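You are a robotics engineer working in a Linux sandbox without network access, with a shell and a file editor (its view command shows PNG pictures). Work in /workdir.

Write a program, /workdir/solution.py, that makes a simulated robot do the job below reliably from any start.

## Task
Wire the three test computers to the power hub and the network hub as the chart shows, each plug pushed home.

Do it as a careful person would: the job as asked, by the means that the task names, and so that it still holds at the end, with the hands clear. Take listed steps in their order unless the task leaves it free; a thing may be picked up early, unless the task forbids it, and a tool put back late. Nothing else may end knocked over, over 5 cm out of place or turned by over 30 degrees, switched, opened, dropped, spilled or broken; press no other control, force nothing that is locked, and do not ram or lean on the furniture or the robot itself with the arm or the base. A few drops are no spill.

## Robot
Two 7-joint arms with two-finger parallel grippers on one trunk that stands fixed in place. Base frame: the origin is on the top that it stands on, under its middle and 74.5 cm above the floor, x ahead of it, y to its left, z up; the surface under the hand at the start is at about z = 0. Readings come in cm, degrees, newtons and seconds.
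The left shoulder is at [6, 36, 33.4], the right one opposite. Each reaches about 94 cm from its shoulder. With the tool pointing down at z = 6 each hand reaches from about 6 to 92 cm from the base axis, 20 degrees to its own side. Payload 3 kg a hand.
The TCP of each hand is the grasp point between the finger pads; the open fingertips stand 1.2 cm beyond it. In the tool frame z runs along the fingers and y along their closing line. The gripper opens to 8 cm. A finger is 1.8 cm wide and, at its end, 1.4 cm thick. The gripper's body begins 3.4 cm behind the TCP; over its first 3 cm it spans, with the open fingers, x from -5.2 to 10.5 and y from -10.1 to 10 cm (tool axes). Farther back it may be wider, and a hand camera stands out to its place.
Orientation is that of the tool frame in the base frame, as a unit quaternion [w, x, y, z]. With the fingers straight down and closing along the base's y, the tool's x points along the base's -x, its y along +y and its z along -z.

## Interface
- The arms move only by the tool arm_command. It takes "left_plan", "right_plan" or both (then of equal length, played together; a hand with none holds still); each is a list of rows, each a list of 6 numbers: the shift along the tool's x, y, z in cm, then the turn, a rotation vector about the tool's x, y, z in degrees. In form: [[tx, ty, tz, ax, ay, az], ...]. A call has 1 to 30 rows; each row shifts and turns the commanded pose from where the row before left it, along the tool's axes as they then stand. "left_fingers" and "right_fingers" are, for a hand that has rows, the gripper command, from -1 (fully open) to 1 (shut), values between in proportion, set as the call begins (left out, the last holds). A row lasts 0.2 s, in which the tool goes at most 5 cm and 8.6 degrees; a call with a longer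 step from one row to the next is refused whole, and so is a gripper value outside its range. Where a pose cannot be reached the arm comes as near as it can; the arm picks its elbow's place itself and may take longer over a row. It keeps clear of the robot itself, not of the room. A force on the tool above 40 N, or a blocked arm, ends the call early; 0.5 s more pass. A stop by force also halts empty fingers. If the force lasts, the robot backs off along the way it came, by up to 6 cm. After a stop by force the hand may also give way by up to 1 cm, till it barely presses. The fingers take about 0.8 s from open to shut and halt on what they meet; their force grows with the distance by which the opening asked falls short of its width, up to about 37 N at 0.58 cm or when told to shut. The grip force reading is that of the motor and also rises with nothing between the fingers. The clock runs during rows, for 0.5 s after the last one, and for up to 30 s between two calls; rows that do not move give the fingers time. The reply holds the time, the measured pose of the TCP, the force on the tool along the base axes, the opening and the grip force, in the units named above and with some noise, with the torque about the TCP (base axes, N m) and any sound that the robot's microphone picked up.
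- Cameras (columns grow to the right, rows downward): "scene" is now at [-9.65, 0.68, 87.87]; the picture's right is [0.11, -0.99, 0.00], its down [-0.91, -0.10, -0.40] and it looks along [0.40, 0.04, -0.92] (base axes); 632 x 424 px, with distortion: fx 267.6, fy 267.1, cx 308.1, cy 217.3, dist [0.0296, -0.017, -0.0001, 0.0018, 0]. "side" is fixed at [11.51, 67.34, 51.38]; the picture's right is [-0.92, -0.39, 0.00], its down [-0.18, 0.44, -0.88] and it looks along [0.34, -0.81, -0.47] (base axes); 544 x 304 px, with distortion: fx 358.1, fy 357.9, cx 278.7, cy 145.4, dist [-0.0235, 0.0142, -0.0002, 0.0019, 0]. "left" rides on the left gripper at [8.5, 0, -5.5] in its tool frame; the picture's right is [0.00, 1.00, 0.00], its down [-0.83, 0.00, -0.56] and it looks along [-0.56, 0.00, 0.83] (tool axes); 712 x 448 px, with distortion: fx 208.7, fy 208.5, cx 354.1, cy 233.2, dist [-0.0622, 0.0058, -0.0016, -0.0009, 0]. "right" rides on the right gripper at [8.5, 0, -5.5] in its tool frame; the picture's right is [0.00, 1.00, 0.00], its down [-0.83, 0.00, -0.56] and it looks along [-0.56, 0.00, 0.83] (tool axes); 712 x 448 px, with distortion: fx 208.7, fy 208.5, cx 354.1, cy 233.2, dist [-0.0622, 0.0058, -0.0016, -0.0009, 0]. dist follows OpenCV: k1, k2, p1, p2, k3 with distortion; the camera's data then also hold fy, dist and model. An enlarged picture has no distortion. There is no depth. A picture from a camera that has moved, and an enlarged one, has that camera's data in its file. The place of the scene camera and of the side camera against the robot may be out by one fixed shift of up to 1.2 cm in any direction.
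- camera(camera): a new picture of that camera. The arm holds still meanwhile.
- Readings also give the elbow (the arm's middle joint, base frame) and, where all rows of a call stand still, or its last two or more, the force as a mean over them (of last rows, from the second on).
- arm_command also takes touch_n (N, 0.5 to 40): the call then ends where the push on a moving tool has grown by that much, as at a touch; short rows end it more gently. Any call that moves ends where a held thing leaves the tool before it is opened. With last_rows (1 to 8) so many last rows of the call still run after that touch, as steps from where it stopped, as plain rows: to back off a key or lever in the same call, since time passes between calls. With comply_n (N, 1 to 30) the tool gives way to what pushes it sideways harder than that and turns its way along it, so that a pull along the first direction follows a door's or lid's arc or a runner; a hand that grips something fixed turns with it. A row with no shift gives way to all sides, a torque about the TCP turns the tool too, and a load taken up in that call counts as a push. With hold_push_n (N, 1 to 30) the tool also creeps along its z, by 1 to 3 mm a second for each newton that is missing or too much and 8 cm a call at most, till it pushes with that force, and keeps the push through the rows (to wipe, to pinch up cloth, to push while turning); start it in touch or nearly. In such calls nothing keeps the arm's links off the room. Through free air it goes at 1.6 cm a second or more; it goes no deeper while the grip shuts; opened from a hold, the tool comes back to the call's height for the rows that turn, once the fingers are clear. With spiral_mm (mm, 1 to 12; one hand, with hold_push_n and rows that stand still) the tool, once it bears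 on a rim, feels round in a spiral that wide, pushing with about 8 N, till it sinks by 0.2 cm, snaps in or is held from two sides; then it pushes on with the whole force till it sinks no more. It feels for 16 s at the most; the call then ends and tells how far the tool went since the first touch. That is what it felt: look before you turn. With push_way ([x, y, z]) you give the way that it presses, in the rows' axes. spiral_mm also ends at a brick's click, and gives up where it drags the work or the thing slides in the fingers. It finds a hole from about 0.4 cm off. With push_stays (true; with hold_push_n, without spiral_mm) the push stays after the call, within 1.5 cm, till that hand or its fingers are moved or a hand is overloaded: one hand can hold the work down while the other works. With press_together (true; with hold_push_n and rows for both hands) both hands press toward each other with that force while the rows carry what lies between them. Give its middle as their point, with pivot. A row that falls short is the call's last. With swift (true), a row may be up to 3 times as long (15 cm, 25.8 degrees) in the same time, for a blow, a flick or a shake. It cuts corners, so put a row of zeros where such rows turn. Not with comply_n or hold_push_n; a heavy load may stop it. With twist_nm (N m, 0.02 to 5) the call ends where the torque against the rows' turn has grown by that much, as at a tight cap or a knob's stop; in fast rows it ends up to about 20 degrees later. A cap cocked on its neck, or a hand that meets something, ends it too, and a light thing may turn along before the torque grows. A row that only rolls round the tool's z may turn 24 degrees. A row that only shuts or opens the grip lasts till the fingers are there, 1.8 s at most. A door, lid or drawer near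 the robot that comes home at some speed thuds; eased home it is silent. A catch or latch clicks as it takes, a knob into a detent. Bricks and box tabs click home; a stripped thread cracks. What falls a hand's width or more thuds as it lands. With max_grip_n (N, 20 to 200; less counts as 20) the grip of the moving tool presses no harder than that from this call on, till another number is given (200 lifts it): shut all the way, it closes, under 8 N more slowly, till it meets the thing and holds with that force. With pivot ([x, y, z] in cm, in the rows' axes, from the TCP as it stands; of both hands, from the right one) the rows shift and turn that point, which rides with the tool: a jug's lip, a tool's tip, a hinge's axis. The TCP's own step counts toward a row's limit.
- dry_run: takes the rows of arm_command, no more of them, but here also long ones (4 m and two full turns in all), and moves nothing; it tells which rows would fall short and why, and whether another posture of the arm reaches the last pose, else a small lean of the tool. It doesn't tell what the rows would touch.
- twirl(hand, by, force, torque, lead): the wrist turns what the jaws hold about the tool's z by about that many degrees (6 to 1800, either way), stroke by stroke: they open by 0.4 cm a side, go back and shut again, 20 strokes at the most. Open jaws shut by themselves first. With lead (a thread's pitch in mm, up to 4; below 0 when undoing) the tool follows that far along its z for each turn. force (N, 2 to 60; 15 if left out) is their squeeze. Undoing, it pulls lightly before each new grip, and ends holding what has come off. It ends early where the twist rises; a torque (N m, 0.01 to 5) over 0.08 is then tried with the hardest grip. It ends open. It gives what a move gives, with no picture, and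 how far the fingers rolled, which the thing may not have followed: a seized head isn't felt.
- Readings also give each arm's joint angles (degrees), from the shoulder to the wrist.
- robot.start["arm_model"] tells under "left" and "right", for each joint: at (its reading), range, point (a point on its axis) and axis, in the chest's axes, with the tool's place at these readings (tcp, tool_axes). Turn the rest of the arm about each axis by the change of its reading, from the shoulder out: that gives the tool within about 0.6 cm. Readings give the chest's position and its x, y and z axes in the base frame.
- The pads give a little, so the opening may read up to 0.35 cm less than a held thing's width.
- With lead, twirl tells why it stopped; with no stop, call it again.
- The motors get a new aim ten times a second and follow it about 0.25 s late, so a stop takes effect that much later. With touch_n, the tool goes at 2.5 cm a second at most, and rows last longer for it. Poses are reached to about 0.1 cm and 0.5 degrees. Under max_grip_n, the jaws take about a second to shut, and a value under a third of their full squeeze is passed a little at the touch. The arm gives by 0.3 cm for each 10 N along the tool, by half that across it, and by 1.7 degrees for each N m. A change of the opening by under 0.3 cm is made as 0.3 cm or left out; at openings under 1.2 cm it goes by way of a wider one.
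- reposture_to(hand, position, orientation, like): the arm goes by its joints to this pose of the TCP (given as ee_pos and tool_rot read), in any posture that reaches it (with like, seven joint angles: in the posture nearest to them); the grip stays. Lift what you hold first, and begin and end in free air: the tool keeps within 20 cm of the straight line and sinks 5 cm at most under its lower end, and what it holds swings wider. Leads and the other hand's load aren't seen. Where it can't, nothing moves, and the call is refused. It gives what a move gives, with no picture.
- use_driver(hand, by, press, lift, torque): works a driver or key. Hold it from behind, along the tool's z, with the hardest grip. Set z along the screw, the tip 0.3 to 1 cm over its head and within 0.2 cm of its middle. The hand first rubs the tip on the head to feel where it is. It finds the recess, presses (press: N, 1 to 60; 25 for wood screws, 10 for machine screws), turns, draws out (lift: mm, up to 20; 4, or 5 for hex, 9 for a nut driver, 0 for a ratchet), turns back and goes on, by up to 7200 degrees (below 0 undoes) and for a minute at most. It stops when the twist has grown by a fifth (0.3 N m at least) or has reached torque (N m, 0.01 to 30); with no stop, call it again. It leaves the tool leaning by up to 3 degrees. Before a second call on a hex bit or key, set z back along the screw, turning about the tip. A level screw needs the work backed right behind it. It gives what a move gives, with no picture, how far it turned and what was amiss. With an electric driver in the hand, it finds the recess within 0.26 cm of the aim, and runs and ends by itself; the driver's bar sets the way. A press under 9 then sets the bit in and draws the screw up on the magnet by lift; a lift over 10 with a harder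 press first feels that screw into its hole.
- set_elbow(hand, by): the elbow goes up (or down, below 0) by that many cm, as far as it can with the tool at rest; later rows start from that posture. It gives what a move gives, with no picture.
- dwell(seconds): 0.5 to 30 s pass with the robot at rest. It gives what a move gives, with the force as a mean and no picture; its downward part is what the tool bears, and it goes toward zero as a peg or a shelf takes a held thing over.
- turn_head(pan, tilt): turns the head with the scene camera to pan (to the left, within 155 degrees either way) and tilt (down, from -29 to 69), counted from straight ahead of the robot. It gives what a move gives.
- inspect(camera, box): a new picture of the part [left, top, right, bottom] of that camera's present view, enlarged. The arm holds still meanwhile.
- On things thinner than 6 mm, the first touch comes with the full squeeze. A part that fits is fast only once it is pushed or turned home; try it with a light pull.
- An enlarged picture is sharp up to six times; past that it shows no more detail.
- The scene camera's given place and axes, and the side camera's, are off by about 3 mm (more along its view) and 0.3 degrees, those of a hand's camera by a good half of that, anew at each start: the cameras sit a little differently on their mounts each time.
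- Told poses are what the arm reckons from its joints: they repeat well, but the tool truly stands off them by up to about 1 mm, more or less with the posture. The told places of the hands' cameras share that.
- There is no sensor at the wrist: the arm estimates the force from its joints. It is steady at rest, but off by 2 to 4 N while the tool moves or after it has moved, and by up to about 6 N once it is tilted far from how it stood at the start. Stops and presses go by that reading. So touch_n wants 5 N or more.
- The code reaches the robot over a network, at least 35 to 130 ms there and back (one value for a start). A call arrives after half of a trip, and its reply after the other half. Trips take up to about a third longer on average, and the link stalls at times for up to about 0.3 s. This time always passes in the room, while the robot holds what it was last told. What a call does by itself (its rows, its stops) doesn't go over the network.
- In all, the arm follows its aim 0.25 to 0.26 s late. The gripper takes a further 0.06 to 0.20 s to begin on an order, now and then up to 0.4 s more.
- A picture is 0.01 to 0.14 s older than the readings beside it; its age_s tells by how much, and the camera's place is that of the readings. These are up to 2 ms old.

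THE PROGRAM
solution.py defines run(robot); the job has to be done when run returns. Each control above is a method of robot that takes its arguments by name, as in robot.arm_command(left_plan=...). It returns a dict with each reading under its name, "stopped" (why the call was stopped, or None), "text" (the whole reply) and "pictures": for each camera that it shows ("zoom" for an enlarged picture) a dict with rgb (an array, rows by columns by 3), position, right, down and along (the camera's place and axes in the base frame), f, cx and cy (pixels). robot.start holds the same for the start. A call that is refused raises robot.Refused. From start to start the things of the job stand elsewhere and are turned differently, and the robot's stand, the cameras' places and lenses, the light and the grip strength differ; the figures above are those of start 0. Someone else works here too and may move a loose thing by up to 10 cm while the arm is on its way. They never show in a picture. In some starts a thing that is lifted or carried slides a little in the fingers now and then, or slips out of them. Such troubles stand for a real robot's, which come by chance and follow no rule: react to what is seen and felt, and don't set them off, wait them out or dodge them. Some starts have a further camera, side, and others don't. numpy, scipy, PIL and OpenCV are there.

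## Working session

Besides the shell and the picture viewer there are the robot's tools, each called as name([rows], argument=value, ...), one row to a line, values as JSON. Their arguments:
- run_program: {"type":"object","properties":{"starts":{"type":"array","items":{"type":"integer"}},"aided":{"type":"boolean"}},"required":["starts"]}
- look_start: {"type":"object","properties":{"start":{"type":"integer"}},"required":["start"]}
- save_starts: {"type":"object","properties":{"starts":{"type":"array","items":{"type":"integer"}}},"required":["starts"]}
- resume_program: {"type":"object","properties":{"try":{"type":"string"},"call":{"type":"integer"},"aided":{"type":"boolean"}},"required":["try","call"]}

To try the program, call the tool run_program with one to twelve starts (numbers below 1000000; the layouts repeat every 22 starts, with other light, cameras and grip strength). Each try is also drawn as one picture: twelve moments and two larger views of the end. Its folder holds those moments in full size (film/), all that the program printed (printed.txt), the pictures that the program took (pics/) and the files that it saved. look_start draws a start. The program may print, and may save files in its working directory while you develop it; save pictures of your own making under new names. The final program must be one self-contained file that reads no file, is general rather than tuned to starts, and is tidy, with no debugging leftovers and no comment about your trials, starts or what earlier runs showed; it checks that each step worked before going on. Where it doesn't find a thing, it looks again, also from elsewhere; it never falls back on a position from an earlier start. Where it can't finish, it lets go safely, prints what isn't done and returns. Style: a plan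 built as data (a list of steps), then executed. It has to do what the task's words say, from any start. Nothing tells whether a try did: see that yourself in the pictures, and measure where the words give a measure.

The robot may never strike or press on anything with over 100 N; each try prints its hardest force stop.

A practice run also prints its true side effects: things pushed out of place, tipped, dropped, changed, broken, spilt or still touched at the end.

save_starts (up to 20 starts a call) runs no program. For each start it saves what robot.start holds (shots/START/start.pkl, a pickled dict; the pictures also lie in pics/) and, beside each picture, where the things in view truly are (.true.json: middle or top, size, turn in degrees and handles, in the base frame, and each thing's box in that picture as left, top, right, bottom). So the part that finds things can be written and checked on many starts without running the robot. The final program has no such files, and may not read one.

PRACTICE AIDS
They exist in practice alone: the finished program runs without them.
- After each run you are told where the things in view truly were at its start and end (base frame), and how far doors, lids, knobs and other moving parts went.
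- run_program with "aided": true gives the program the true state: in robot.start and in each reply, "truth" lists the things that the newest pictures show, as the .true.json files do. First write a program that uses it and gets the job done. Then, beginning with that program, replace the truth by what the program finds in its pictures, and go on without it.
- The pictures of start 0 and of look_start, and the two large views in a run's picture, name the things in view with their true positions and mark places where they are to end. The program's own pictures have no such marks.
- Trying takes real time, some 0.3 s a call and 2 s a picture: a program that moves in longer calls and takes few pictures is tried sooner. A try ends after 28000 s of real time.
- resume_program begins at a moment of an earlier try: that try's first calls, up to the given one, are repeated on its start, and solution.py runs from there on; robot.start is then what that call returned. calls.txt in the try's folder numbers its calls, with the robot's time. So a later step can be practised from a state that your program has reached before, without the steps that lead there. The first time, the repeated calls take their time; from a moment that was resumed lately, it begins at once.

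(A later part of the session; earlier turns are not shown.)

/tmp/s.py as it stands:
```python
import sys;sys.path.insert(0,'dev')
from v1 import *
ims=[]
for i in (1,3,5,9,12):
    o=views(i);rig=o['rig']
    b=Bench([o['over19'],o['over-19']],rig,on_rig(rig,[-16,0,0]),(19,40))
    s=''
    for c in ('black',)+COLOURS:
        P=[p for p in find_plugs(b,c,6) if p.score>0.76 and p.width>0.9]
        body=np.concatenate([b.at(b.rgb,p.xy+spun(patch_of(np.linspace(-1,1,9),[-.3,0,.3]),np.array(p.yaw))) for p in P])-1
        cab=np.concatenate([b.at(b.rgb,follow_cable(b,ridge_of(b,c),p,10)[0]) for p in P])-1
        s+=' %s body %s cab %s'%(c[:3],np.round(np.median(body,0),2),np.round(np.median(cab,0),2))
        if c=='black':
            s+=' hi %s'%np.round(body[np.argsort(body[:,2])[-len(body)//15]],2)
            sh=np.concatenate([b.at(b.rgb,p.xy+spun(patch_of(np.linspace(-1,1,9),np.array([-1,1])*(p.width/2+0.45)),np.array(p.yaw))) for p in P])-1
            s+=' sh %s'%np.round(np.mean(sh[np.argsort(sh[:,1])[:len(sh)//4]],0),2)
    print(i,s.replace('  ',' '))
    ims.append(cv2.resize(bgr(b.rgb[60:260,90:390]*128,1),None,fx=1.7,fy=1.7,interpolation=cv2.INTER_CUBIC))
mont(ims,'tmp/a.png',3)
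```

run_program(starts=[137,143,144,146,147,148,149,238,151,153,155,152])

```text
start 137: the program ran to its end; ended at 943 s after 536 calls; force stops 0; side effects: none; picture: runs/049_start137/film.png
truly, at the start (base frame, cm): power lead middle [13.8, 12.0, 0.3]; flat power plug middle [22.6, 16.9, 0.5], turned -74.0 degrees; round power plug middle [23.9, 12.5, 0.6], turned -74.0 degrees; power lead middle [25.5, 14.4, 0.5]; flat power plug middle [35.5, 14.1, 0.5], turned -107.0 degrees; round power plug middle [34.2, 9.7, 0.6], turned -107.0 degrees; power lead middle [23.0, 3.5, 0.3]; flat power plug middle [32.9, 1.7, 0.5], turned -113.0 degrees; round power plug middle [31.1, -2.6, 0.6], turned -113.0 degrees; red patch lead middle [15.3, -9.7, 0.3]; red patch plug middle [25.2, -6.9, 0.6], turned -88.0 degrees; red patch plug middle [25.4, -11.5, 0.6], turned -88.0 degrees; yellow patch lead middle [28.4, -27.4, 1.7]; yellow patch plug middle [37.3, -31.1, 0.7], turned -134.0 degrees; yellow patch plug middle [35.8, -34.4, 0.8], turned -44.0 degrees; blue patch lead middle [25.2, -22.0, 0.4]
truly, at the end (base frame, cm): power lead middle [29.8, 8.7, 2.4]; flat power plug middle [39.1, 14.6, 4.2], turned -90.0 degrees; round power plug middle [39.2, 2.8, 4.2], turned -90.0 degrees; power lead middle [30.4, 2.8, 2.3]; flat power plug middle [39.1, 11.2, 4.2], turned -90.0 degrees; round power plug middle [39.2, -5.2, 4.2], turned -90.0 degrees; power lead middle [31.3, -2.7, 2.4]; flat power plug middle [39.1, 7.8, 4.2], turned -90.0 degrees; round power plug middle [39.2, -13.2, 4.2], turned -90.0 degrees; red patch lead middle [31.0, -11.3, 2.9]; red patch plug middle [39.4, -0.8, 4.2], turned -90.0 degrees; red patch plug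 middle [39.4, -21.8, 4.2], turned -90.0 degrees; yellow patch lead middle [30.2, -16.8, 2.7]; yellow patch plug middle [39.4, -8.8, 4.2], turned -90.0 degrees; yellow patch plug middle [39.3, -25.2, 4.2], turned -91.0 degrees; blue patch lead middle [29.9, -22.6, 2.3]
All six leads are in as the chart shows.

start 143: the program ran to its end; ended at 699 s after 413 calls; force stops 0; side effects: none; picture: runs/049_start143/film.png
truly, at the start (base frame, cm): power lead middle [25.8, 13.3, 0.3]; flat power plug middle [33.0, 20.4, 0.5], turned -58.0 degrees; round power plug middle [35.4, 16.6, 0.6], turned -58.0 degrees; power lead middle [17.2, 6.7, 0.3]; flat power plug middle [27.3, 6.7, 0.5], turned -103.0 degrees; round power plug middle [26.3, 2.2, 0.6], turned -103.0 degrees; power lead middle [22.7, -0.6, 0.3]; flat power plug middle [32.8, -0.6, 0.5], turned -103.0 degrees; round power plug middle [31.8, -5.0, 0.6], turned -103.0 degrees; red patch lead middle [20.5, -14.5, 0.6]; red patch plug middle [29.5, -19.9, 0.6], turned -131.0 degrees; red patch plug middle [26.3, -23.0, 0.6], turned -136.0 degrees; yellow patch lead middle [25.0, -38.0, 0.3]; yellow patch plug middle [32.7, -31.2, 0.6], turned -62.0 degrees; yellow patch plug middle [34.9, -35.2, 0.6], turned -62.0 degrees; blue patch lead middle [19.3, -12.2, 0.3]
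truly, at the end (base frame, cm): power lead middle [29.9, 8.7, 2.3]; flat power plug middle [39.1, 14.6, 4.2], turned -90.0 degrees; round power plug middle [39.2, 2.8, 4.2], turned -90.0 degrees; power lead middle [30.4, 2.9, 2.3]; flat power plug middle [39.1, 11.2, 4.2], turned -90.0 degrees; round power plug middle [39.2, -5.2, 4.2], turned -90.0 degrees; power lead middle [31.2, -2.6, 2.6]; flat power plug middle [39.1, 7.8, 4.2], turned -90.0 degrees; round power plug middle [39.2, -13.2, 4.2], turned -90.0 degrees; red patch lead middle [31.0, -11.2, 2.9]; red patch plug middle [39.3, -0.8, 4.2], turned -90.0 degrees; red patch plug middle [39.4, -21.8, 4.2], turned -90.0 degrees; yellow patch lead middle [30.3, -16.9, 2.6]; yellow patch plug middle [39.4, -8.8, 4.2], turned -90.0 degrees; yellow patch plug middle [39.4, -25.2, 4.2], turned -90.0 degrees; blue patch lead middle [29.9, -22.6, 2.2]
All six leads are in as the chart shows.

start 144: the program ran to its end; ended at 793 s after 462 calls; force stops 0; side effects: none; picture: runs/049_start144/film.png
truly, at the start (base frame, cm): power lead middle [29.2, -11.4, 0.4]; flat power plug middle [36.6, -5.1, 0.5], turned -67.0 degrees; round power plug middle [39.5, -9.3, 0.6], turned -68.0 degrees; power lead middle [25.0, -14.4, 0.3]; flat power plug middle [34.7, -16.9, 0.5], turned -118.0 degrees; round power plug middle [32.7, -21.0, 0.6], turned -117.0 degrees; power lead middle [30.6, -26.2, 0.3]; flat power plug middle [40.5, -24.6, 0.5], turned -94.0 degrees; round power plug middle [40.2, -29.2, 0.6], turned -94.0 degrees; red patch lead middle [30.8, -47.3, 0.3]; red patch plug middle [41.1, -46.0, 0.6], turned -96.0 degrees; red patch plug middle [40.6, -50.5, 0.6], turned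 -96.0 degrees; yellow patch lead middle [17.1, -49.5, 0.3]; yellow patch plug middle [26.9, -46.4, 0.6], turned -86.0 degrees; yellow patch plug middle [27.3, -51.0, 0.6], turned -86.0 degrees; blue patch lead middle [23.3, -34.0, 0.3]
truly, at the end (base frame, cm): power lead middle [35.0, -17.3, 2.6]; flat power plug middle [44.2, -10.4, 4.2], turned -90.0 degrees; round power plug middle [44.2, -22.2, 4.2], turned -90.0 degrees; power lead middle [36.1, -22.9, 2.4]; flat power plug middle [44.1, -13.9, 4.2], turned -85.0 degrees; round power plug middle [44.2, -30.2, 4.2], turned -90.0 degrees; power lead middle [36.3, -27.9, 1.9]; flat power plug middle [44.1, -17.2, 4.1], turned -89.0 degrees; round power plug middle [44.2, -38.2, 4.1], turned -90.0 degrees; red patch lead middle [36.3, -36.0, 2.6]; red patch plug middle [44.4, -25.8, 4.2], turned -90.0 degrees; red patch plug middle [44.4, -46.8, 4.2], turned -90.0 degrees; yellow patch lead middle [35.5, -42.6, 2.5]; yellow patch plug middle [44.4, -33.8, 4.2], turned -90.0 degrees; yellow patch plug middle [44.4, -50.2, 4.2], turned -90.0 degrees; blue patch lead middle [35.9, -45.8, 2.2]
All six leads are in as the chart shows.

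start 146: the program ran to its end; ended at 1488 s after 815 calls; force stops 0; side effects: none; picture: runs/049_start146/film.png
truly, at the start (base frame, cm): power lead middle [28.9, 24.8, 0.3]; flat power plug middle [38.4, 21.5, 0.5], turned -122.0 degrees; round power plug middle [36.0, 17.6, 0.6], turned -122.0 degrees; power lead middle [24.1, 10.5, 0.3]; flat power plug middle [34.2, 10.9, 0.5], turned -101.0 degrees; round power plug middle [33.4, 6.4, 0.6], turned -101.0 degrees; power lead middle [18.6, -3.5, 0.4]; flat power plug middle [28.5, -1.2, 0.5], turned -90.0 degrees; round power plug middle [28.3, -6.0, 0.6], turned -90.0 degrees; red patch lead middle [18.6, -18.5, 0.3]; red patch plug middle [28.8, -20.3, 0.6], turned -113.0 degrees; red patch plug middle [27.0, -24.6, 0.6], turned -113.0 degrees; yellow patch lead middle [29.3, -30.7, 0.3]; yellow patch plug middle [39.2, -33.6, 0.6], turned -119.0 degrees; yellow patch plug middle [36.9, -37.6, 0.6], turned -119.0 degrees; blue patch lead middle [20.6, -8.2, 0.3]
truly, at the end (base frame, cm): power lead middle [29.8, 8.7, 2.5]; flat power plug middle [39.1, 14.6, 4.2], turned -90.0 degrees; round power plug middle [39.2, 2.8, 4.1], turned -90.0 degrees; power lead middle [30.3, 3.0, 2.5]; flat power plug middle [39.1, 11.2, 4.2], turned -90.0 degrees; round power plug middle [39.2, -5.2, 4.2], turned -90.0 degrees; power lead middle [31.2, -2.6, 2.3]; flat power plug middle [39.1, 7.8, 4.2], turned -90.0 degrees; round power plug middle [39.1, -13.1, 4.1], turned -91.0 degrees; red patch lead middle [29.0, -11.8, 2.4]; red patch plug middle [39.2, -0.9, 4.1], turned -86.0 degrees; red patch plug middle [33.9, -21.2, 1.0], turned -103.0 degrees; yellow patch lead middle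 [30.6, -16.1, 2.9]; yellow patch plug middle [39.4, -8.8, 4.2], turned -90.0 degrees; yellow patch plug middle [39.4, -25.2, 4.2], turned -90.0 degrees; blue patch lead middle [36.0, -15.3, 2.7]
aborted

start 147: the program ran to its end; ended at 751 s after 446 calls; force stops 1, the hardest at 40 N; side effects: none; picture: runs/049_start147/film.png
truly, at the start (base frame, cm): power lead middle [31.1, 15.7, 0.3]; flat power plug middle [37.7, 23.4, 0.5], turned -54.0 degrees; round power plug middle [40.4, 19.7, 0.6], turned -54.0 degrees; power lead middle [14.5, 2.5, 0.4]; flat power plug middle [24.7, 2.6, 0.5], turned -102.0 degrees; round power plug middle [23.5, -1.9, 0.6], turned -103.0 degrees; power lead middle [23.3, -1.8, 0.3]; flat power plug middle [33.1, 0.8, 0.5], turned -88.0 degrees; round power plug middle [33.2, -3.8, 0.6], turned -88.0 degrees; red patch lead middle [20.8, -18.0, 0.3]; red patch plug middle [31.1, -17.4, 0.6], turned -100.0 degrees; red patch plug middle [30.3, -21.9, 0.6], turned -100.0 degrees; yellow patch lead middle [27.9, -39.3, 0.3]; yellow patch plug middle [36.6, -33.7, 0.6], turned -70.0 degrees; yellow patch plug middle [38.1, -38.1, 0.6], turned -70.0 degrees; blue patch lead middle [22.1, -9.7, 0.3]
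truly, at the end (base frame, cm): power lead middle [29.7, 8.5, 3.0]; flat power plug middle [39.1, 14.6, 4.2], turned -90.0 degrees; round power plug middle [39.2, 2.8, 4.2], turned -90.0 degrees; power lead middle [32.2, -0.4, 3.2]; flat power plug middle [39.1, 7.8, 4.2], turned -90.0 degrees; round power plug middle [39.1, -13.1, 4.2], turned -94.0 degrees; power lead middle [30.4, 2.7, 2.3]; flat power plug middle [39.1, 11.2, 4.2], turned -90.0 degrees; round power plug middle [39.2, -5.2, 4.2], turned -90.0 degrees; red patch lead middle [31.0, -11.2, 2.9]; red patch plug middle [39.4, -0.8, 4.2], turned -90.0 degrees; red patch plug middle [39.4, -21.8, 4.2], turned -90.0 degrees; yellow patch lead middle [30.3, -17.3, 2.7]; yellow patch plug middle [39.4, -8.8, 4.2], turned -90.0 degrees; yellow patch plug middle [39.4, -25.2, 4.2], turned -90.0 degrees; blue patch lead middle [30.3, -21.1, 2.9]
All six leads are in as the chart shows.

start 148: the program ran to its end; ended at 1073 s after 596 calls; force stops 0; side effects: none; picture: runs/049_start148/film.png
truly, at the start (base frame, cm): power lead middle [38.7, 2.7, 0.3]; flat power plug middle [45.0, 10.5, 0.5], turned -52.0 degrees; round power plug middle [47.9, 6.9, 0.6], turned -52.0 degrees; power lead middle [28.5, -8.4, 0.4]; flat power plug middle [38.3, -4.0, 0.5], turned -78.0 degrees; round power plug middle [37.9, -8.8, 0.6], turned -74.0 degrees; power lead middle [25.5, -14.1, 0.4]; flat power plug middle [34.8, -13.5, 0.5], turned -104.0 degrees; round power plug middle [35.4, -18.0, 0.6], turned -100.0 degrees; red patch lead middle [26.8, -37.8, 0.3]; red patch plug middle [36.3, -34.7, 0.6], turned -77.0 degrees; red patch plug middle [37.3, -39.2, 0.6], turned -77.0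 degrees; yellow patch lead middle [18.5, -48.1, 0.3]; yellow patch plug middle [26.4, -41.5, 0.6], turned -63.0 degrees; yellow patch plug middle [28.5, -45.6, 0.6], turned -63.0 degrees; blue patch lead middle [30.1, -23.3, 0.3]
truly, at the end (base frame, cm): power lead middle [36.2, -17.9, 2.3]; flat power plug middle [44.1, -7.2, 4.1], turned -90.0 degrees; round power plug middle [44.2, -28.2, 4.2], turned -91.0 degrees; power lead middle [35.0, -7.8, 2.7]; flat power plug middle [44.2, -0.4, 4.2], turned -90.0 degrees; round power plug middle [44.2, -12.2, 4.2], turned -90.0 degrees; power lead middle [35.7, -10.7, 2.2]; flat power plug middle [44.2, -3.8, 4.2], turned -90.0 degrees; round power plug middle [44.2, -20.2, 4.1], turned -90.0 degrees; red patch lead middle [36.1, -25.9, 2.5]; red patch plug middle [44.4, -15.8, 4.2], turned -90.0 degrees; red patch plug middle [44.4, -36.8, 4.2], turned -90.0 degrees; yellow patch lead middle [37.7, -30.2, 3.3]; yellow patch plug middle [44.4, -23.8, 4.2], turned -90.0 degrees; yellow patch plug middle [44.4, -40.2, 4.2], turned -90.0 degrees; blue patch lead middle [34.9, -37.8, 2.2]
All six leads are in as the chart shows.

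start 149: the program ran to its end; ended at 877 s after 475 calls; force stops 0; side effects: none; picture: runs/049_start149/film.png
truly, at the start (base frame, cm): power lead middle [19.2, 20.7, 0.3]; flat power plug middle [29.3, 20.7, 0.5], turned -103.0 degrees; round power plug middle [28.3, 16.2, 0.6], turned -103.0 degrees; power lead middle [18.4, 9.8, 0.3]; flat power plug middle [28.3, 11.3, 0.5], turned -94.0 degrees; round power plug middle [28.0, 6.7, 0.6], turned -94.0 degrees; power lead middle [20.8, 0.3, 0.3]; flat power plug middle [30.9, 0.5, 0.5], turned -102.0 degrees; round power plug middle [30.0, -4.0, 0.6], turned -102.0 degrees; red patch lead middle [19.2, -17.7, 0.3]; red patch plug middle [29.5, -18.7, 0.6], turned -108.0 degrees; red patch plug middle [28.1, -23.0, 0.6], turned -108.0 degrees; yellow patch lead middle [27.0, -36.4, 0.3]; yellow patch plug middle [37.1, -34.8, 0.6], turned -94.0 degrees; yellow patch plug middle [36.8, -39.4, 0.6], turned -94.0 degrees; blue patch lead middle [24.9, -10.9, 0.3]
truly, at the end (base frame, cm): power lead middle [29.8, 8.6, 2.5]; flat power plug middle [39.1, 14.6, 4.2], turned -90.0 degrees; round power plug middle [39.2, 2.8, 4.2], turned -90.0 degrees; power lead middle [30.3, 3.0, 2.4]; flat power plug middle [39.1, 11.2, 4.2], turned -90.0 degrees; round power plug middle [39.2, -5.2, 4.2], turned -90.0 degrees; power lead middle [31.2, -2.7, 2.4]; flat power plug middle [39.1, 7.8, 4.2], turned -89.0 degrees; round power plug middle [39.2, -13.2, 4.2], turned -90.0 degrees; red patch lead middle [31.1, -11.2, 2.7]; red patch plug middle [39.4, -0.8, 4.2], turned -90.0 degrees; red patch plug middle [39.3, -21.8, 4.2], turned -90.0 degrees; yellow patch lead middle [32.3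, -15.9, 3.6]; yellow patch plug middle [39.4, -8.8, 4.2], turned -90.0 degrees; yellow patch plug middle [39.4, -25.2, 4.2], turned -90.0 degrees; blue patch lead middle [29.9, -22.8, 2.3]
All six leads are in as the chart shows.

start 238: the program ran to its end; ended at 857 s after 509 calls; force stops 0; side effects: none; picture: runs/049_start238/film.png
truly, at the start (base frame, cm): power lead middle [21.7, 6.6, 0.3]; flat power plug middle [31.7, 8.3, 0.5], turned -93.0 degrees; round power plug middle [31.4, 3.7, 0.6], turned -93.0 degrees; power lead middle [17.9, -2.8, 0.3]; flat power plug middle [28.0, -3.2, 0.5], turned -106.0 degrees; round power plug middle [26.8, -7.7, 0.6], turned -106.0 degrees; power lead middle [26.4, -14.1, 0.3]; flat power plug middle [34.5, -7.5, 0.5], turned -61.0 degrees; round power plug middle [35.9, -12.0, 0.6], turned -60.0 degrees; red patch lead middle [14.6, -21.8, 0.4]; red patch plug middle [24.9, -21.9, 0.7], turned -104.0 degrees; red patch plug middle [23.9, -26.5, 0.6], turned -103.0 degrees; yellow patch lead middle [30.3, -50.0, 0.3]; yellow patch plug middle [37.0, -42.3, 0.6], turned -54.0 degrees; yellow patch plug middle [39.8, -46.0, 0.6], turned -54.0 degrees; blue patch lead middle [25.3, -21.2, 0.4]
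truly, at the end (base frame, cm): power lead middle [29.8, -1.3, 2.6]; flat power plug middle [39.1, 4.6, 4.2], turned -90.0 degrees; round power plug middle [39.2, -7.2, 4.2], turned -90.0 degrees; power lead middle [30.3, -7.0, 2.5]; flat power plug middle [39.2, 1.2, 4.2], turned -90.0 degrees; round power plug middle [39.2, -15.2, 4.1], turned -90.0 degrees; power lead middle [31.3, -12.7, 2.4]; flat power plug middle [39.1, -2.2, 4.2], turned -90.0 degrees; round power plug middle [39.2, -23.2, 4.2], turned -90.0 degrees; red patch lead middle [31.0, -21.4, 2.7]; red patch plug middle [39.3, -10.8, 4.1], turned -90.0 degrees; red patch plug middle [39.4, -31.8, 4.2], turned -91.0 degrees; yellow patch lead middle [30.2, -28.4, 2.4]; yellow patch plug middle [39.4, -18.8, 4.2], turned -90.0 degrees; yellow patch plug middle [37.1, -41.2, 0.8], turned -132.0 degrees; blue patch lead middle [30.2, -31.6, 2.0]
Not done: yellow NET to NETWORK 2.

start 151: the program ran to its end; ended at 755 s after 442 calls; force stops 0; side effects: none; picture: runs/049_start151/film.png
truly, at the start (base frame, cm): power lead middle [27.9, 17.4, 0.3]; flat power plug middle [38.0, 16.2, 0.5], turned -110.0 degrees; round power plug middle [36.4, 11.9, 0.6], turned -110.0 degrees; power lead middle [29.4, 4.8, 0.3]; flat power plug middle [39.4, 3.3, 0.5], turned -112.0 degrees; round power plug middle [37.7, -1.0, 0.6], turned -112.0 degrees; power lead middle [25.6, -5.2, 0.3]; flat power plug middle [35.6, -6.3, 0.5], turned -109.0 degrees; round power plug middle [34.1, -10.6, 0.6], turned -109.0 degrees; red patch lead middle [23.4, -30.3, 0.3]; red patch plug middle [32.5, -25.4, 0.6], turned -75.0 degrees; red patch plug middle [33.7, -29.8, 0.6], turned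 -75.0 degrees; yellow patch lead middle [29.0, -37.1, 0.3]; yellow patch plug middle [39.3, -36.7, 0.6], turned -101.0 degrees; yellow patch plug middle [38.4, -41.2, 0.6], turned -101.0 degrees; blue patch lead middle [27.1, -18.9, 0.3]
truly, at the end (base frame, cm): power lead middle [35.3, -1.9, 2.4]; flat power plug middle [44.2, 6.2, 4.2], turned -90.0 degrees; round power plug middle [44.2, -10.2, 4.2], turned -91.0 degrees; power lead middle [34.8, 3.8, 2.4]; flat power plug middle [44.1, 9.6, 4.2], turned -90.0 degrees; round power plug middle [44.2, -2.2, 4.2], turned -90.0 degrees; power lead middle [36.2, -7.7, 2.6]; flat power plug middle [44.1, 2.8, 4.2], turned -90.0 degrees; round power plug middle [44.2, -18.2, 4.2], turned -90.0 degrees; red patch lead middle [36.1, -16.1, 2.6]; red patch plug middle [44.4, -5.8, 4.2], turned -90.0 degrees; red patch plug middle [44.4, -26.8, 4.2], turned -90.0 degrees; yellow patch lead middle [35.4, -22.6, 2.4]; yellow patch plug middle [44.4, -13.8, 4.2], turned -90.0 degrees; yellow patch plug middle [44.3, -30.2, 4.2], turned -90.0 degrees; blue patch lead middle [35.2, -26.3, 2.6]
All six leads are in as the chart shows.

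start 153: the program ran to its end; ended at 876 s after 514 calls; force stops 0; side effects: none; picture: runs/049_start153/film.png
truly, at the start (base frame, cm): power lead middle [22.9, 19.9, 0.3]; flat power plug middle [32.8, 18.2, 0.5], turned -113.0 degrees; round power plug middle [31.1, 13.9, 0.6], turned -113.0 degrees; power lead middle [21.5, 9.9, 0.3]; flat power plug middle [31.5, 8.5, 0.5], turned -111.0 degrees; round power plug middle [29.9, 4.2, 0.6], turned -111.0 degrees; power lead middle [18.6, -1.6, 0.3]; flat power plug middle [28.6, -0.5, 0.5], turned -97.0 degrees; round power plug middle [28.1, -5.1, 0.6], turned -97.0 degrees; red patch lead middle [24.7, -20.7, 0.4]; red patch plug middle [34.5, -20.7, 0.6], turned -105.0 degrees; red patch plug middle [34.9, -23.0, 0.6], turned -91.0 degrees; yellow patch lead middle [24.0, -37.2, 0.3]; yellow patch plug middle [33.7, -33.6, 0.6], turned -82.0 degrees; yellow patch plug middle [34.3, -38.1, 0.6], turned -82.0 degrees; blue patch lead middle [25.4, -15.5, 0.4]
truly, at the end (base frame, cm): power lead middle [29.8, 8.7, 2.7]; flat power plug middle [39.1, 14.6, 4.3], turned -90.0 degrees; round power plug middle [39.2, 2.8, 4.2], turned -90.0 degrees; power lead middle [30.3, 3.0, 2.6]; flat power plug middle [39.1, 11.2, 4.2], turned -90.0 degrees; round power plug middle [39.2, -5.2, 4.2], turned -90.0 degrees; power lead middle [31.4, -3.1, 2.2]; flat power plug middle [39.1, 7.8, 4.2], turned -89.0 degrees; round power plug middle [39.2, -13.2, 4.2], turned -91.0 degrees; red patch lead middle [31.2, -11.1, 2.3]; red patch plug middle [39.4, -0.8, 4.2], turned -90.0 degrees; red patch plug middle [39.4, -21.8, 4.2], turned -90.0 degrees; yellow patch lead middle [30.4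, -17.5, 2.5]; yellow patch plug middle [39.4, -8.8, 4.2], turned -90.0 degrees; yellow patch plug middle [39.4, -25.2, 4.2], turned -89.0 degrees; blue patch lead middle [30.5, -20.8, 2.3]
All six leads are in as the chart shows.

start 155: the program ran to its end; ended at 986 s after 545 calls; force stops 0; side effects: none; picture: runs/049_start155/film.png
truly, at the start (base frame, cm): power lead middle [23.4, 7.6, 0.4]; flat power plug middle [32.0, 14.2, 0.5], turned -65.0 degrees; round power plug middle [32.3, 9.6, 0.6], turned -58.0 degrees; power lead middle [31.2, 8.5, 0.8]; flat power plug middle [40.9, 8.4, 0.5], turned -99.0 degrees; round power plug middle [40.1, 3.8, 0.6], turned -99.0 degrees; power lead middle [26.5, -0.2, 0.5]; flat power plug middle [36.3, -2.9, 0.5], turned -116.0 degrees; round power plug middle [34.0, -6.8, 0.6], turned -120.0 degrees; red patch lead middle [30.7, -29.6, 0.3]; red patch plug middle [40.2, -25.7, 0.6], turned -80.0 degrees; red patch plug middle [41.0, -30.2, 0.6], turned -81.0 degrees; yellow patch lead middle [23.5, -38.0, 0.3]; yellow patch plug middle [33.4, -35.3, 0.6], turned -88.0 degrees; yellow patch plug middle [33.6, -39.9, 0.6], turned -88.0 degrees; blue patch lead middle [29.1, -11.3, 0.3]
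truly, at the end (base frame, cm): power lead middle [36.2, -2.5, 2.6]; flat power plug middle [44.2, 6.2, 4.2], turned -90.0 degrees; round power plug middle [44.2, -10.1, 4.2], turned -91.0 degrees; power lead middle [36.1, 1.0, 2.8]; flat power plug middle [44.1, 9.6, 4.2], turned -90.0 degrees; round power plug middle [44.2, -2.2, 4.2], turned -90.0 degrees; power lead middle [37.5, -8.7, 2.7]; flat power plug middle [44.1, 2.8, 4.2], turned -90.0 degrees; round power plug middle [44.2, -18.2, 4.2], turned 77.0 degrees; red patch lead middle [36.1, -16.2, 2.5]; red patch plug middle [44.4, -5.8, 4.2], turned -90.0 degrees; red patch plug middle [44.4, -26.8, 4.2], turned -90.0 degrees; yellow patch lead middle [35.3, -21.9, 2.6]; yellow patch plug middle [44.4, -13.8, 4.2], turned -90.0 degrees; yellow patch plug middle [44.4, -30.2, 4.2], turned -90.0 degrees; blue patch lead middle [34.9, -27.6, 2.2]
All six leads are in as the chart shows.

start 152: the program ran to its end; ended at 822 s after 475 calls; force stops 0; side effects: none; picture: runs/049_start152/film.png
truly, at the start (base frame, cm): power lead middle [23.0, 11.1, 0.3]; flat power plug middle [29.5, 18.8, 0.5], turned -54.0 degrees; round power plug middle [32.3, 15.1, 0.6], turned -54.0 degrees; power lead middle [21.3, 3.7, 0.3]; flat power plug middle [30.1, 8.7, 0.5], turned -73.0 degrees; round power plug middle [31.4, 4.3, 0.6], turned -73.0 degrees; power lead middle [19.3, -4.7, 0.3]; flat power plug middle [28.9, -1.5, 0.5], turned -85.0 degrees; round power plug middle [29.4, -6.1, 0.6], turned -85.0 degrees; red patch lead middle [21.9, -17.6, 0.4]; red patch plug middle [31.2, -19.8, 0.6], turned -122.0 degrees; red patch plug middle [31.1, -23.4, 0.6], turned -111.0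 degrees; yellow patch lead middle [24.4, -36.8, 0.3]; yellow patch plug middle [34.2, -33.7, 0.6], turned -85.0 degrees; yellow patch plug middle [34.6, -38.2, 0.6], turned -85.0 degrees; blue patch lead middle [23.7, -12.5, 0.4]
truly, at the end (base frame, cm): power lead middle [29.8, 8.7, 2.3]; flat power plug middle [39.1, 14.6, 4.2], turned -90.0 degrees; round power plug middle [39.1, 2.8, 4.1], turned -90.0 degrees; power lead middle [30.4, 3.0, 2.4]; flat power plug middle [39.1, 11.2, 4.2], turned -90.0 degrees; round power plug middle [39.2, -5.2, 4.2], turned -90.0 degrees; power lead middle [31.1, -2.8, 2.8]; flat power plug middle [39.1, 7.8, 4.2], turned -89.0 degrees; round power plug middle [39.2, -13.2, 4.2], turned -90.0 degrees; red patch lead middle [31.0, -11.6, 2.7]; red patch plug middle [39.4, -0.8, 4.2], turned -90.0 degrees; red patch plug middle [39.4, -21.8, 4.2], turned -90.0 degrees; yellow patch lead middle [30.2, -17.3, 3.2]; yellow patch plug middle [39.3, -8.8, 4.1], turned -90.0 degrees; yellow patch plug middle [39.4, -25.2, 4.2], turned -90.0 degrees; blue patch lead middle [29.9, -22.6, 2.2]
All six leads are in as the chart shows.
```

```bash
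cd /workdir; python dev/s.py 049_start146 049_start238 049_start147 049_start148 | cut -c1-230
```

```text
== 049_start146 aborted
  jump#36 False 1.76 [56. 17. 29. 105. -16. 69. -33.] [51. 14. 31. 115. -8. 52. -39.] P([16. -22.6 28.] y-124 p-10 r0)
  regrip 27 [0.22 -0.72 4.] [-0.02 0.15 6.77]
  #210 pick_up -> False (0.07) 18.49 | <blue patch [31.2 -14.8] y49 s1.00 w1.50> G([31. -14.9 1.4] y49 p4 r0 o2.3 b0.0 direct c0.0) blue NET left
  #226 pick_up -> False (0.07) 18.39 1.86 | <blue patch [31.2 -14.8] y49 s1.00 w1.50> G([31. -14.9 1.4] y49 p4 r0 o2.3 b0.0 direct c0.0) blue NET left
  heard#238 pop [34.57 -8.84 7.42]
  heard#249 pop [31.9 -7.84 36.46]
  seat 37 yellow NET False
  seat 38 blue 5 V False
  seat 39 blue NET False
  seat 40 NETWORK 3 False
  #263 press_home NETWORK 3 -> None
  #270 press_home blue NET -> None
  #278 press_home blue 5 V -> None
  #284 press_home yellow NET -> None
  #284 connect yellow NET-NETWORK 2 -> False t=500 cpu=47
  seat 42 yellow NET False
  #295 press_home yellow NET -> None
  regrip 48 [0.22 -1.07 4.] [-0.1 -0. 4.7]
  #321 spirals 1 | <yellow patch [31.6 -31.5] y-71 s1.00 w1.45> G([31.3 -31.4 1.8] y-71 p4 r10 o2.3 b0.0 direct c1.0) NETWORK 2 left
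  #371 put_down P([24.9 -18. 1.4] y-0 p4 r0) 4.00 -> | <red patch [28.2 -22.5] y-16 s0.92 w1.25> G([22.9 -21. 1.4] y-17 p4 r-0 o2.0 b5.3 c6.4) in[0.1 0.3] red NET left
  #395 spirals 1 | <red patch [30.3 -18.8] y-3 s1.00 w1.45> G([30.1 -18.8 1.4] y-3 p4 r-0 o2.3 b0.0 direct c0.0) red NET left
  #420 choose_end -> None
  #423 choose_end -> None
  #426 choose_end -> None
  #429 choose_end -> None
  #432 choose_end -> None
  #432 connect blue NET-NETWORK 3 -> False t=758 cpu=101
  seat 71 yellow NET False
  #449 press_home yellow NET -> None
  #500 spirals 1 | <black flat [32.3 10.7] y49 s0.94 w1.65> G([31.9 10.4 1.8] y49 p20 r-5 o2.5 b0.0 direct c0.8) POWER 2 right
  regrip 87 [0.22 -0.89 4.] [-0.43 0.09 2.63]
  #549 spirals 1 | <black flat [33.5 21.6] y53 s0.96 w1.65> G([33.1 21.4 1.8] y45 p20 r-5 o2.8 b0.0 direct c1.0) leave POWER 1 right
  snag#568 7
  #575 put_down P([29.5 -16.4 1.5] y-268 p14 r0) 7.40 -> 9.53 | <blue patch [31.6 -13.4] y92 s0.98 w1.30> G([31.4 -13.7 1.8] y-268 p4 r-10 o2.2 b0.0 direct c1.0) leave NETWORK 3 left
  #590 pick_up -> False () 18.41 2.14 | <blue patch [29.3 -15.3] y121 s1.00 w1.25> G([29.3 -15.6 1.6] y-239 p4 r-5 o2.2 b0.0 direct c0.9) NETWORK 3 left
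  #605 pick_up -> False () 18.54 1.94 | <blue patch [29.3 -15.3] y122 s1.00 w1.30> G([29.3 -15.4 1.4] y-228 p-4 r0 o2.6 b0.0 direct c3.6) NETWORK 3 left
  #620 pick_up -> False () 18.49 1.93 | <blue patch [29.3 -15.3] y122 s1.00 w1.25> G([29.3 -15.3 1.5] y-228 p-10 r0 o2.6 b0.0 direct c6.1) blue NET left
  #640 put_down P([30.5 -18. 1.4] y-228 p-7 r0) 7.40 -> 2.02 | <blue patch [29.3 -15.3] y122 s1.00 w1.30> G([29.3 -15.3 1.5] y-228 p-10 r0 o2.6 b0.0 direct c8.7) blue NET left
  #655 tip_over P([31.2 -21.7 1.4] y-224 p6 r0) 2 -> False
  snag#659 6
  #665 put_down P([31.2 -21.7 1.4] y-224 p6 r0) 7.40 -> 7.96 | <blue patch [29.6 -16.] y126 s1.00 w1.25> G([30.1 -16.6 1.4] y-224 p-4 r0 o2.6 b0.7 direct c2.0) in[0.4 0.4] blue NET left
  #669 choose_end -> None
  snag#683 6
  #689 pick_up -> False () 18.61 7.09 | <blue patch [30.7 -20.4] y152 s1.00 w1.25> G([30.7 -20.5 1.4] y-208 p-4 r0 o2.2 b0.0 direct c1.8) in[0.4 0.8] NETWORK 3 left
  #704 tip_over P([28.3 -18.9 1.4] y-40 p6 r0) 2 -> False
  snag#708 6
  #714 put_down P([28.3 -18.9 1.4] y-40 p6 r0) 7.40 -> 8.03 | <blue patch [30.7 -20.] y143 s1.00 w1.30> G([30.7 -20. 1.4] y-207 p-4 r0 o2.6 b0.0 direct c3.8) in[-0.3 0.1] NETWORK 3 left
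  heard#725 pop [29.04 -18.92 2.92]
  #730 pick_up -> False () 18.52 2.71 | <blue patch [27.5 -19.2] y-83 s0.54 w0.75> G([27.5 -19.1 1.4] y-83 p-4 r-0 o2.2 b0.0 direct c1.6) in[1.5 0.2] blue NET left
  seat 123 red NET False
  seat 129 NETWORK 1 False
  #747 press_home NETWORK 1 -> None
  #753 press_home red NET -> None
  #753 connect blue NET-NETWORK 3 -> False t=1384 cpu=164
  seat 133 red NET False
  #768 press_home red NET -> None
  regrip 143 [0.5 -0.97 20.] None
  regrip 144 [0.5 -0.97 20.] [0.12 0.33 22.37]
  #801 push_in NETWORK 1 -> False 5.23 | <red patch [37.2 -20.5] y3 s0.76 w1.44> G([36.7 -20.5 1.5] y3 p20 r0 o2.3 b0.0 direct c0.5) in[-0. 0.9] leave NETWORK 1 left
  #809 put_down P([33. -20.9 1.5] y-20 p20 r0) 7.40 -> 5.23 | <red patch [37.2 -20.5] y3 s0.76 w1.44> G([36.7 -20.5 1.5] y3 p20 r0 o2.3 b0.0 direct c0.5) in[-0. 0.9] leave NETWORK 1 left
  ABORT
   {'in': 12, 'sweep': 7, 'roll': 11, 'spiral': 5} False t=1384 cpu=164
== 049_start238 Not done: yellow NET to NETWORK 2.
  #76 spirals 1 | <red patch [23.9 -26.5] y-13 s1.00 w1.44> G([23.6 -26.5 1.4] y-13 p4 r-0 o2.3 b0.0 direct c0.0) NETWORK 1 left
  regrip 13 [0.22 -1.07 4.] [0.36 -0.1 0.77]
  #155 put_down P([33. -36.8 1.6] y-20 p22 r0) 7.40 -> | <blue patch [30.5 -32.9] y-45 s1.00 w1.49> G([30.2 -32.7 1.5] y-45 p12 r-0 o2.3 b0.0 c3.7) NETWORK 3 left
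  regrip 38 [0.22 -0.85 4.] [-0.38 0.11 2.]
  #323 spirals 1 | <black flat [32.8 7.6] y47 s0.94 w1.65> G([32.4 7.5 1.7] y39 p12 r-5 o2.8 b0.0 direct c0.8) POWER 1 right
  elbow (-3.91 -45.72 63.00)
  #342 put_down P([33. -46.1 1.5] y40 p-10 r0) 4.00 -> | <yellow patch [36.8 -42.4] y38 s0.95 w1.45> G([34.2 -44.3 1.5] y23 p-10 r0 o2.4 b3.3 c4.9) yellow NET right
  #366 spirals 1 | <yellow patch [35.4 -43.8] y37 s1.00 w1.45> G([34.7 -44.1 1.9] y47 p-10 r-10 o2.6 b0.7 direct c2.0) yellow NET right
  #387 pick_up -> False (0.07) 18.68 | <yellow patch [37.9 -42.3] y-39 s1.00 w1.38> G([30.4 -36.5 1.4] y-39 p4 r-0 o1.3 b9.3 c16.3) in[-0.8 -0.9] NETWORK 2 left
  #405 pick_up -> False (0.07) 18.48 1.79 | <yellow patch [37.6 -41.9] y-40 s1.00 w1.38> G([32. -37.5 1.5] y-22 p12 r-0 o1.7 b6.8 c16.4) in[-0.6 -1.4] NETWORK 2 left
  #418 pick_up -> False () 18.64 | <yellow patch [37.5 -41.8] y-43 s1.00 w1.39> G([31. -36.4 1.4] y-25 p4 r-0 o1.7 b8.3 c16.1) in[-0.4 -0.8] NETWORK 2 left
  #422 choose_end -> None
  #425 choose_end -> None
  #429 choose_end -> None
  #433 choose_end -> None
  #437 choose_end -> None
  #437 connect yellow NET-NETWORK 2 -> False t=751 cpu=103
  #451 choose_end -> None
  #455 choose_end -> None
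  #459 choose_end -> None
  #463 choose_end -> None
  #467 choose_end -> None
  #467 connect yellow NET-NETWORK 2 -> False t=795 cpu=126
  #481 choose_end -> None
  #484 choose_end -> None
  #488 choose_end -> None
  #492 choose_end -> None
  #496 choose_end -> None
  #496 connect yellow NET-NETWORK 2 -> False t=838 cpu=148
   {'in': 11, 'sweep': 6, 'roll': 6, 'spiral': 3} False t=838 cpu=148
== 049_start147 All six leads are in as the chart shows.
  stop#42 the force on the tool passed its limit at 40 N (the readings [25.31 12.01 1.31]
  #112 spirals 1 | <blue patch [33.2 -10.2] y51 s1.00 w1.55> G([33. -10.3 1.4] y31 p4 r0 o3.1 b0.0 direct c0.7) blue NET left
  regrip 23 [0.22 -1.26 4.] [0.95 0.04 3.47]
  regrip 31 [0.22 -0.88 4.] [-0.41 0.12 -0.85]
  #338 put_down P([28. -37. 1.4] y-0 p-4 r0) 4.00 -> | <yellow patch [30.5 -34.5] y42 s1.00 w1.55> G([27.2 -37.4 1.4] y42 p-4 r0 o2.0 b4.3 c5.0) NETWORK 2 left
   {'in': 12, 'sweep': 7, 'roll': 4, 'spiral': 1} True t=735 cpu=74
== 049_start148 All six leads are in as the chart shows.
  #79 spirals 1 | <blue patch [34.3 -27.9] y-6 s1.00 w1.45> G([33.6 -27.8 1.5] y-6 p-10 r-0 o2.3 b0.7 direct c0.7) NETWORK 3 right
  #124 put_down P([28.9 -5.1 1.4] y35 p4 r0) 4.00 -> | <black round [36.5 -2.8] y35 s0.96 w1.19> G([32.1 -6.1 1.4] y35 p4 r0 o2.0 b5.3 c6.5) in[-0.2 0.2] blue 5 V right
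  regrip 24 [0.22 -0.98 4.] [0.04 -0.03 3.62]
  #210 put_down P([27.4 0.8 1.4] y-40 p4 r0) 4.00 -> | <black round [41. -9.2] y2 s0.95 w1.15> G([30.8 -8.1 1.4] y-30 p4 r-0 o2.0 b10.3 c6.1) leave red 5 V right
  elbow (5.30 -47.42 63.99)
  regrip 35 [0.5 -1. 20.] [-0.36 0.04 -0.31]
  regrip 39 [0.22 -0.95 4.] [-0.1 0.1 5.36]
  #367 choose_end -> None
  #373 choose_end -> None
  #379 choose_end -> None
  regrip 65 [0.47 -0.99 -22.] [0.45 -0.07 1.17]
  #467 put_down P([31.6 -35.9 1.3] y-160 p2 r0) 7.40 -> 2.06 | <yellow patch [28.1 -36.8] y99 s1.00 w1.45> G([28. -36.5 1.5] y-81 p12 r-0 o2.3 b0.0 back c11.4) in[-0.6 -2.2] yellow NET left
  elbow (18.51 -45.41 62.11)
  elbow (18.49 -45.20 62.11)
  elbow (18.08 -45.01 62.41)
  elbow (18.18 -45.00 62.39)
  #492 pick_up -> False () 7.07 2.06 | <yellow patch [28.1 -36.8] y99 s1.00 w1.45> G([28. -36.5 1.5] y-81 p12 r-0 o2.3 b0.0 back c11.4) in[-0.6 -2.2] yellow NET left
  elbow (6.30 -45.32 64.70)
  #525 put_down P([32.3 -49.5 1.6] y-53 p-22 r0) 4.00 -> | <yellow patch [24.2 -40.3] y112 s1.00 w1.44> G([29. -48.4 1.6] y-53 p-22 r-0 o2.0 b9.3 back c7.8) yellow NET right
  #544 put_down P([33. -28. 1.5] y-36 p-16 r0) 4.00 -> | <yellow patch [26.2 -42.1] y125 s1.00 w1.44> G([30.4 -47.7 1.5] y-36 p-16 r-0 o2.4 b6.8 back c7.3) yellow NET right
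  seat 90 POWER 3 False
  #593 press_home POWER 3 -> None
   {'in': 12, 'sweep': 10, 'roll': 3, 'spiral': 1} True t=1035 cpu=112
```

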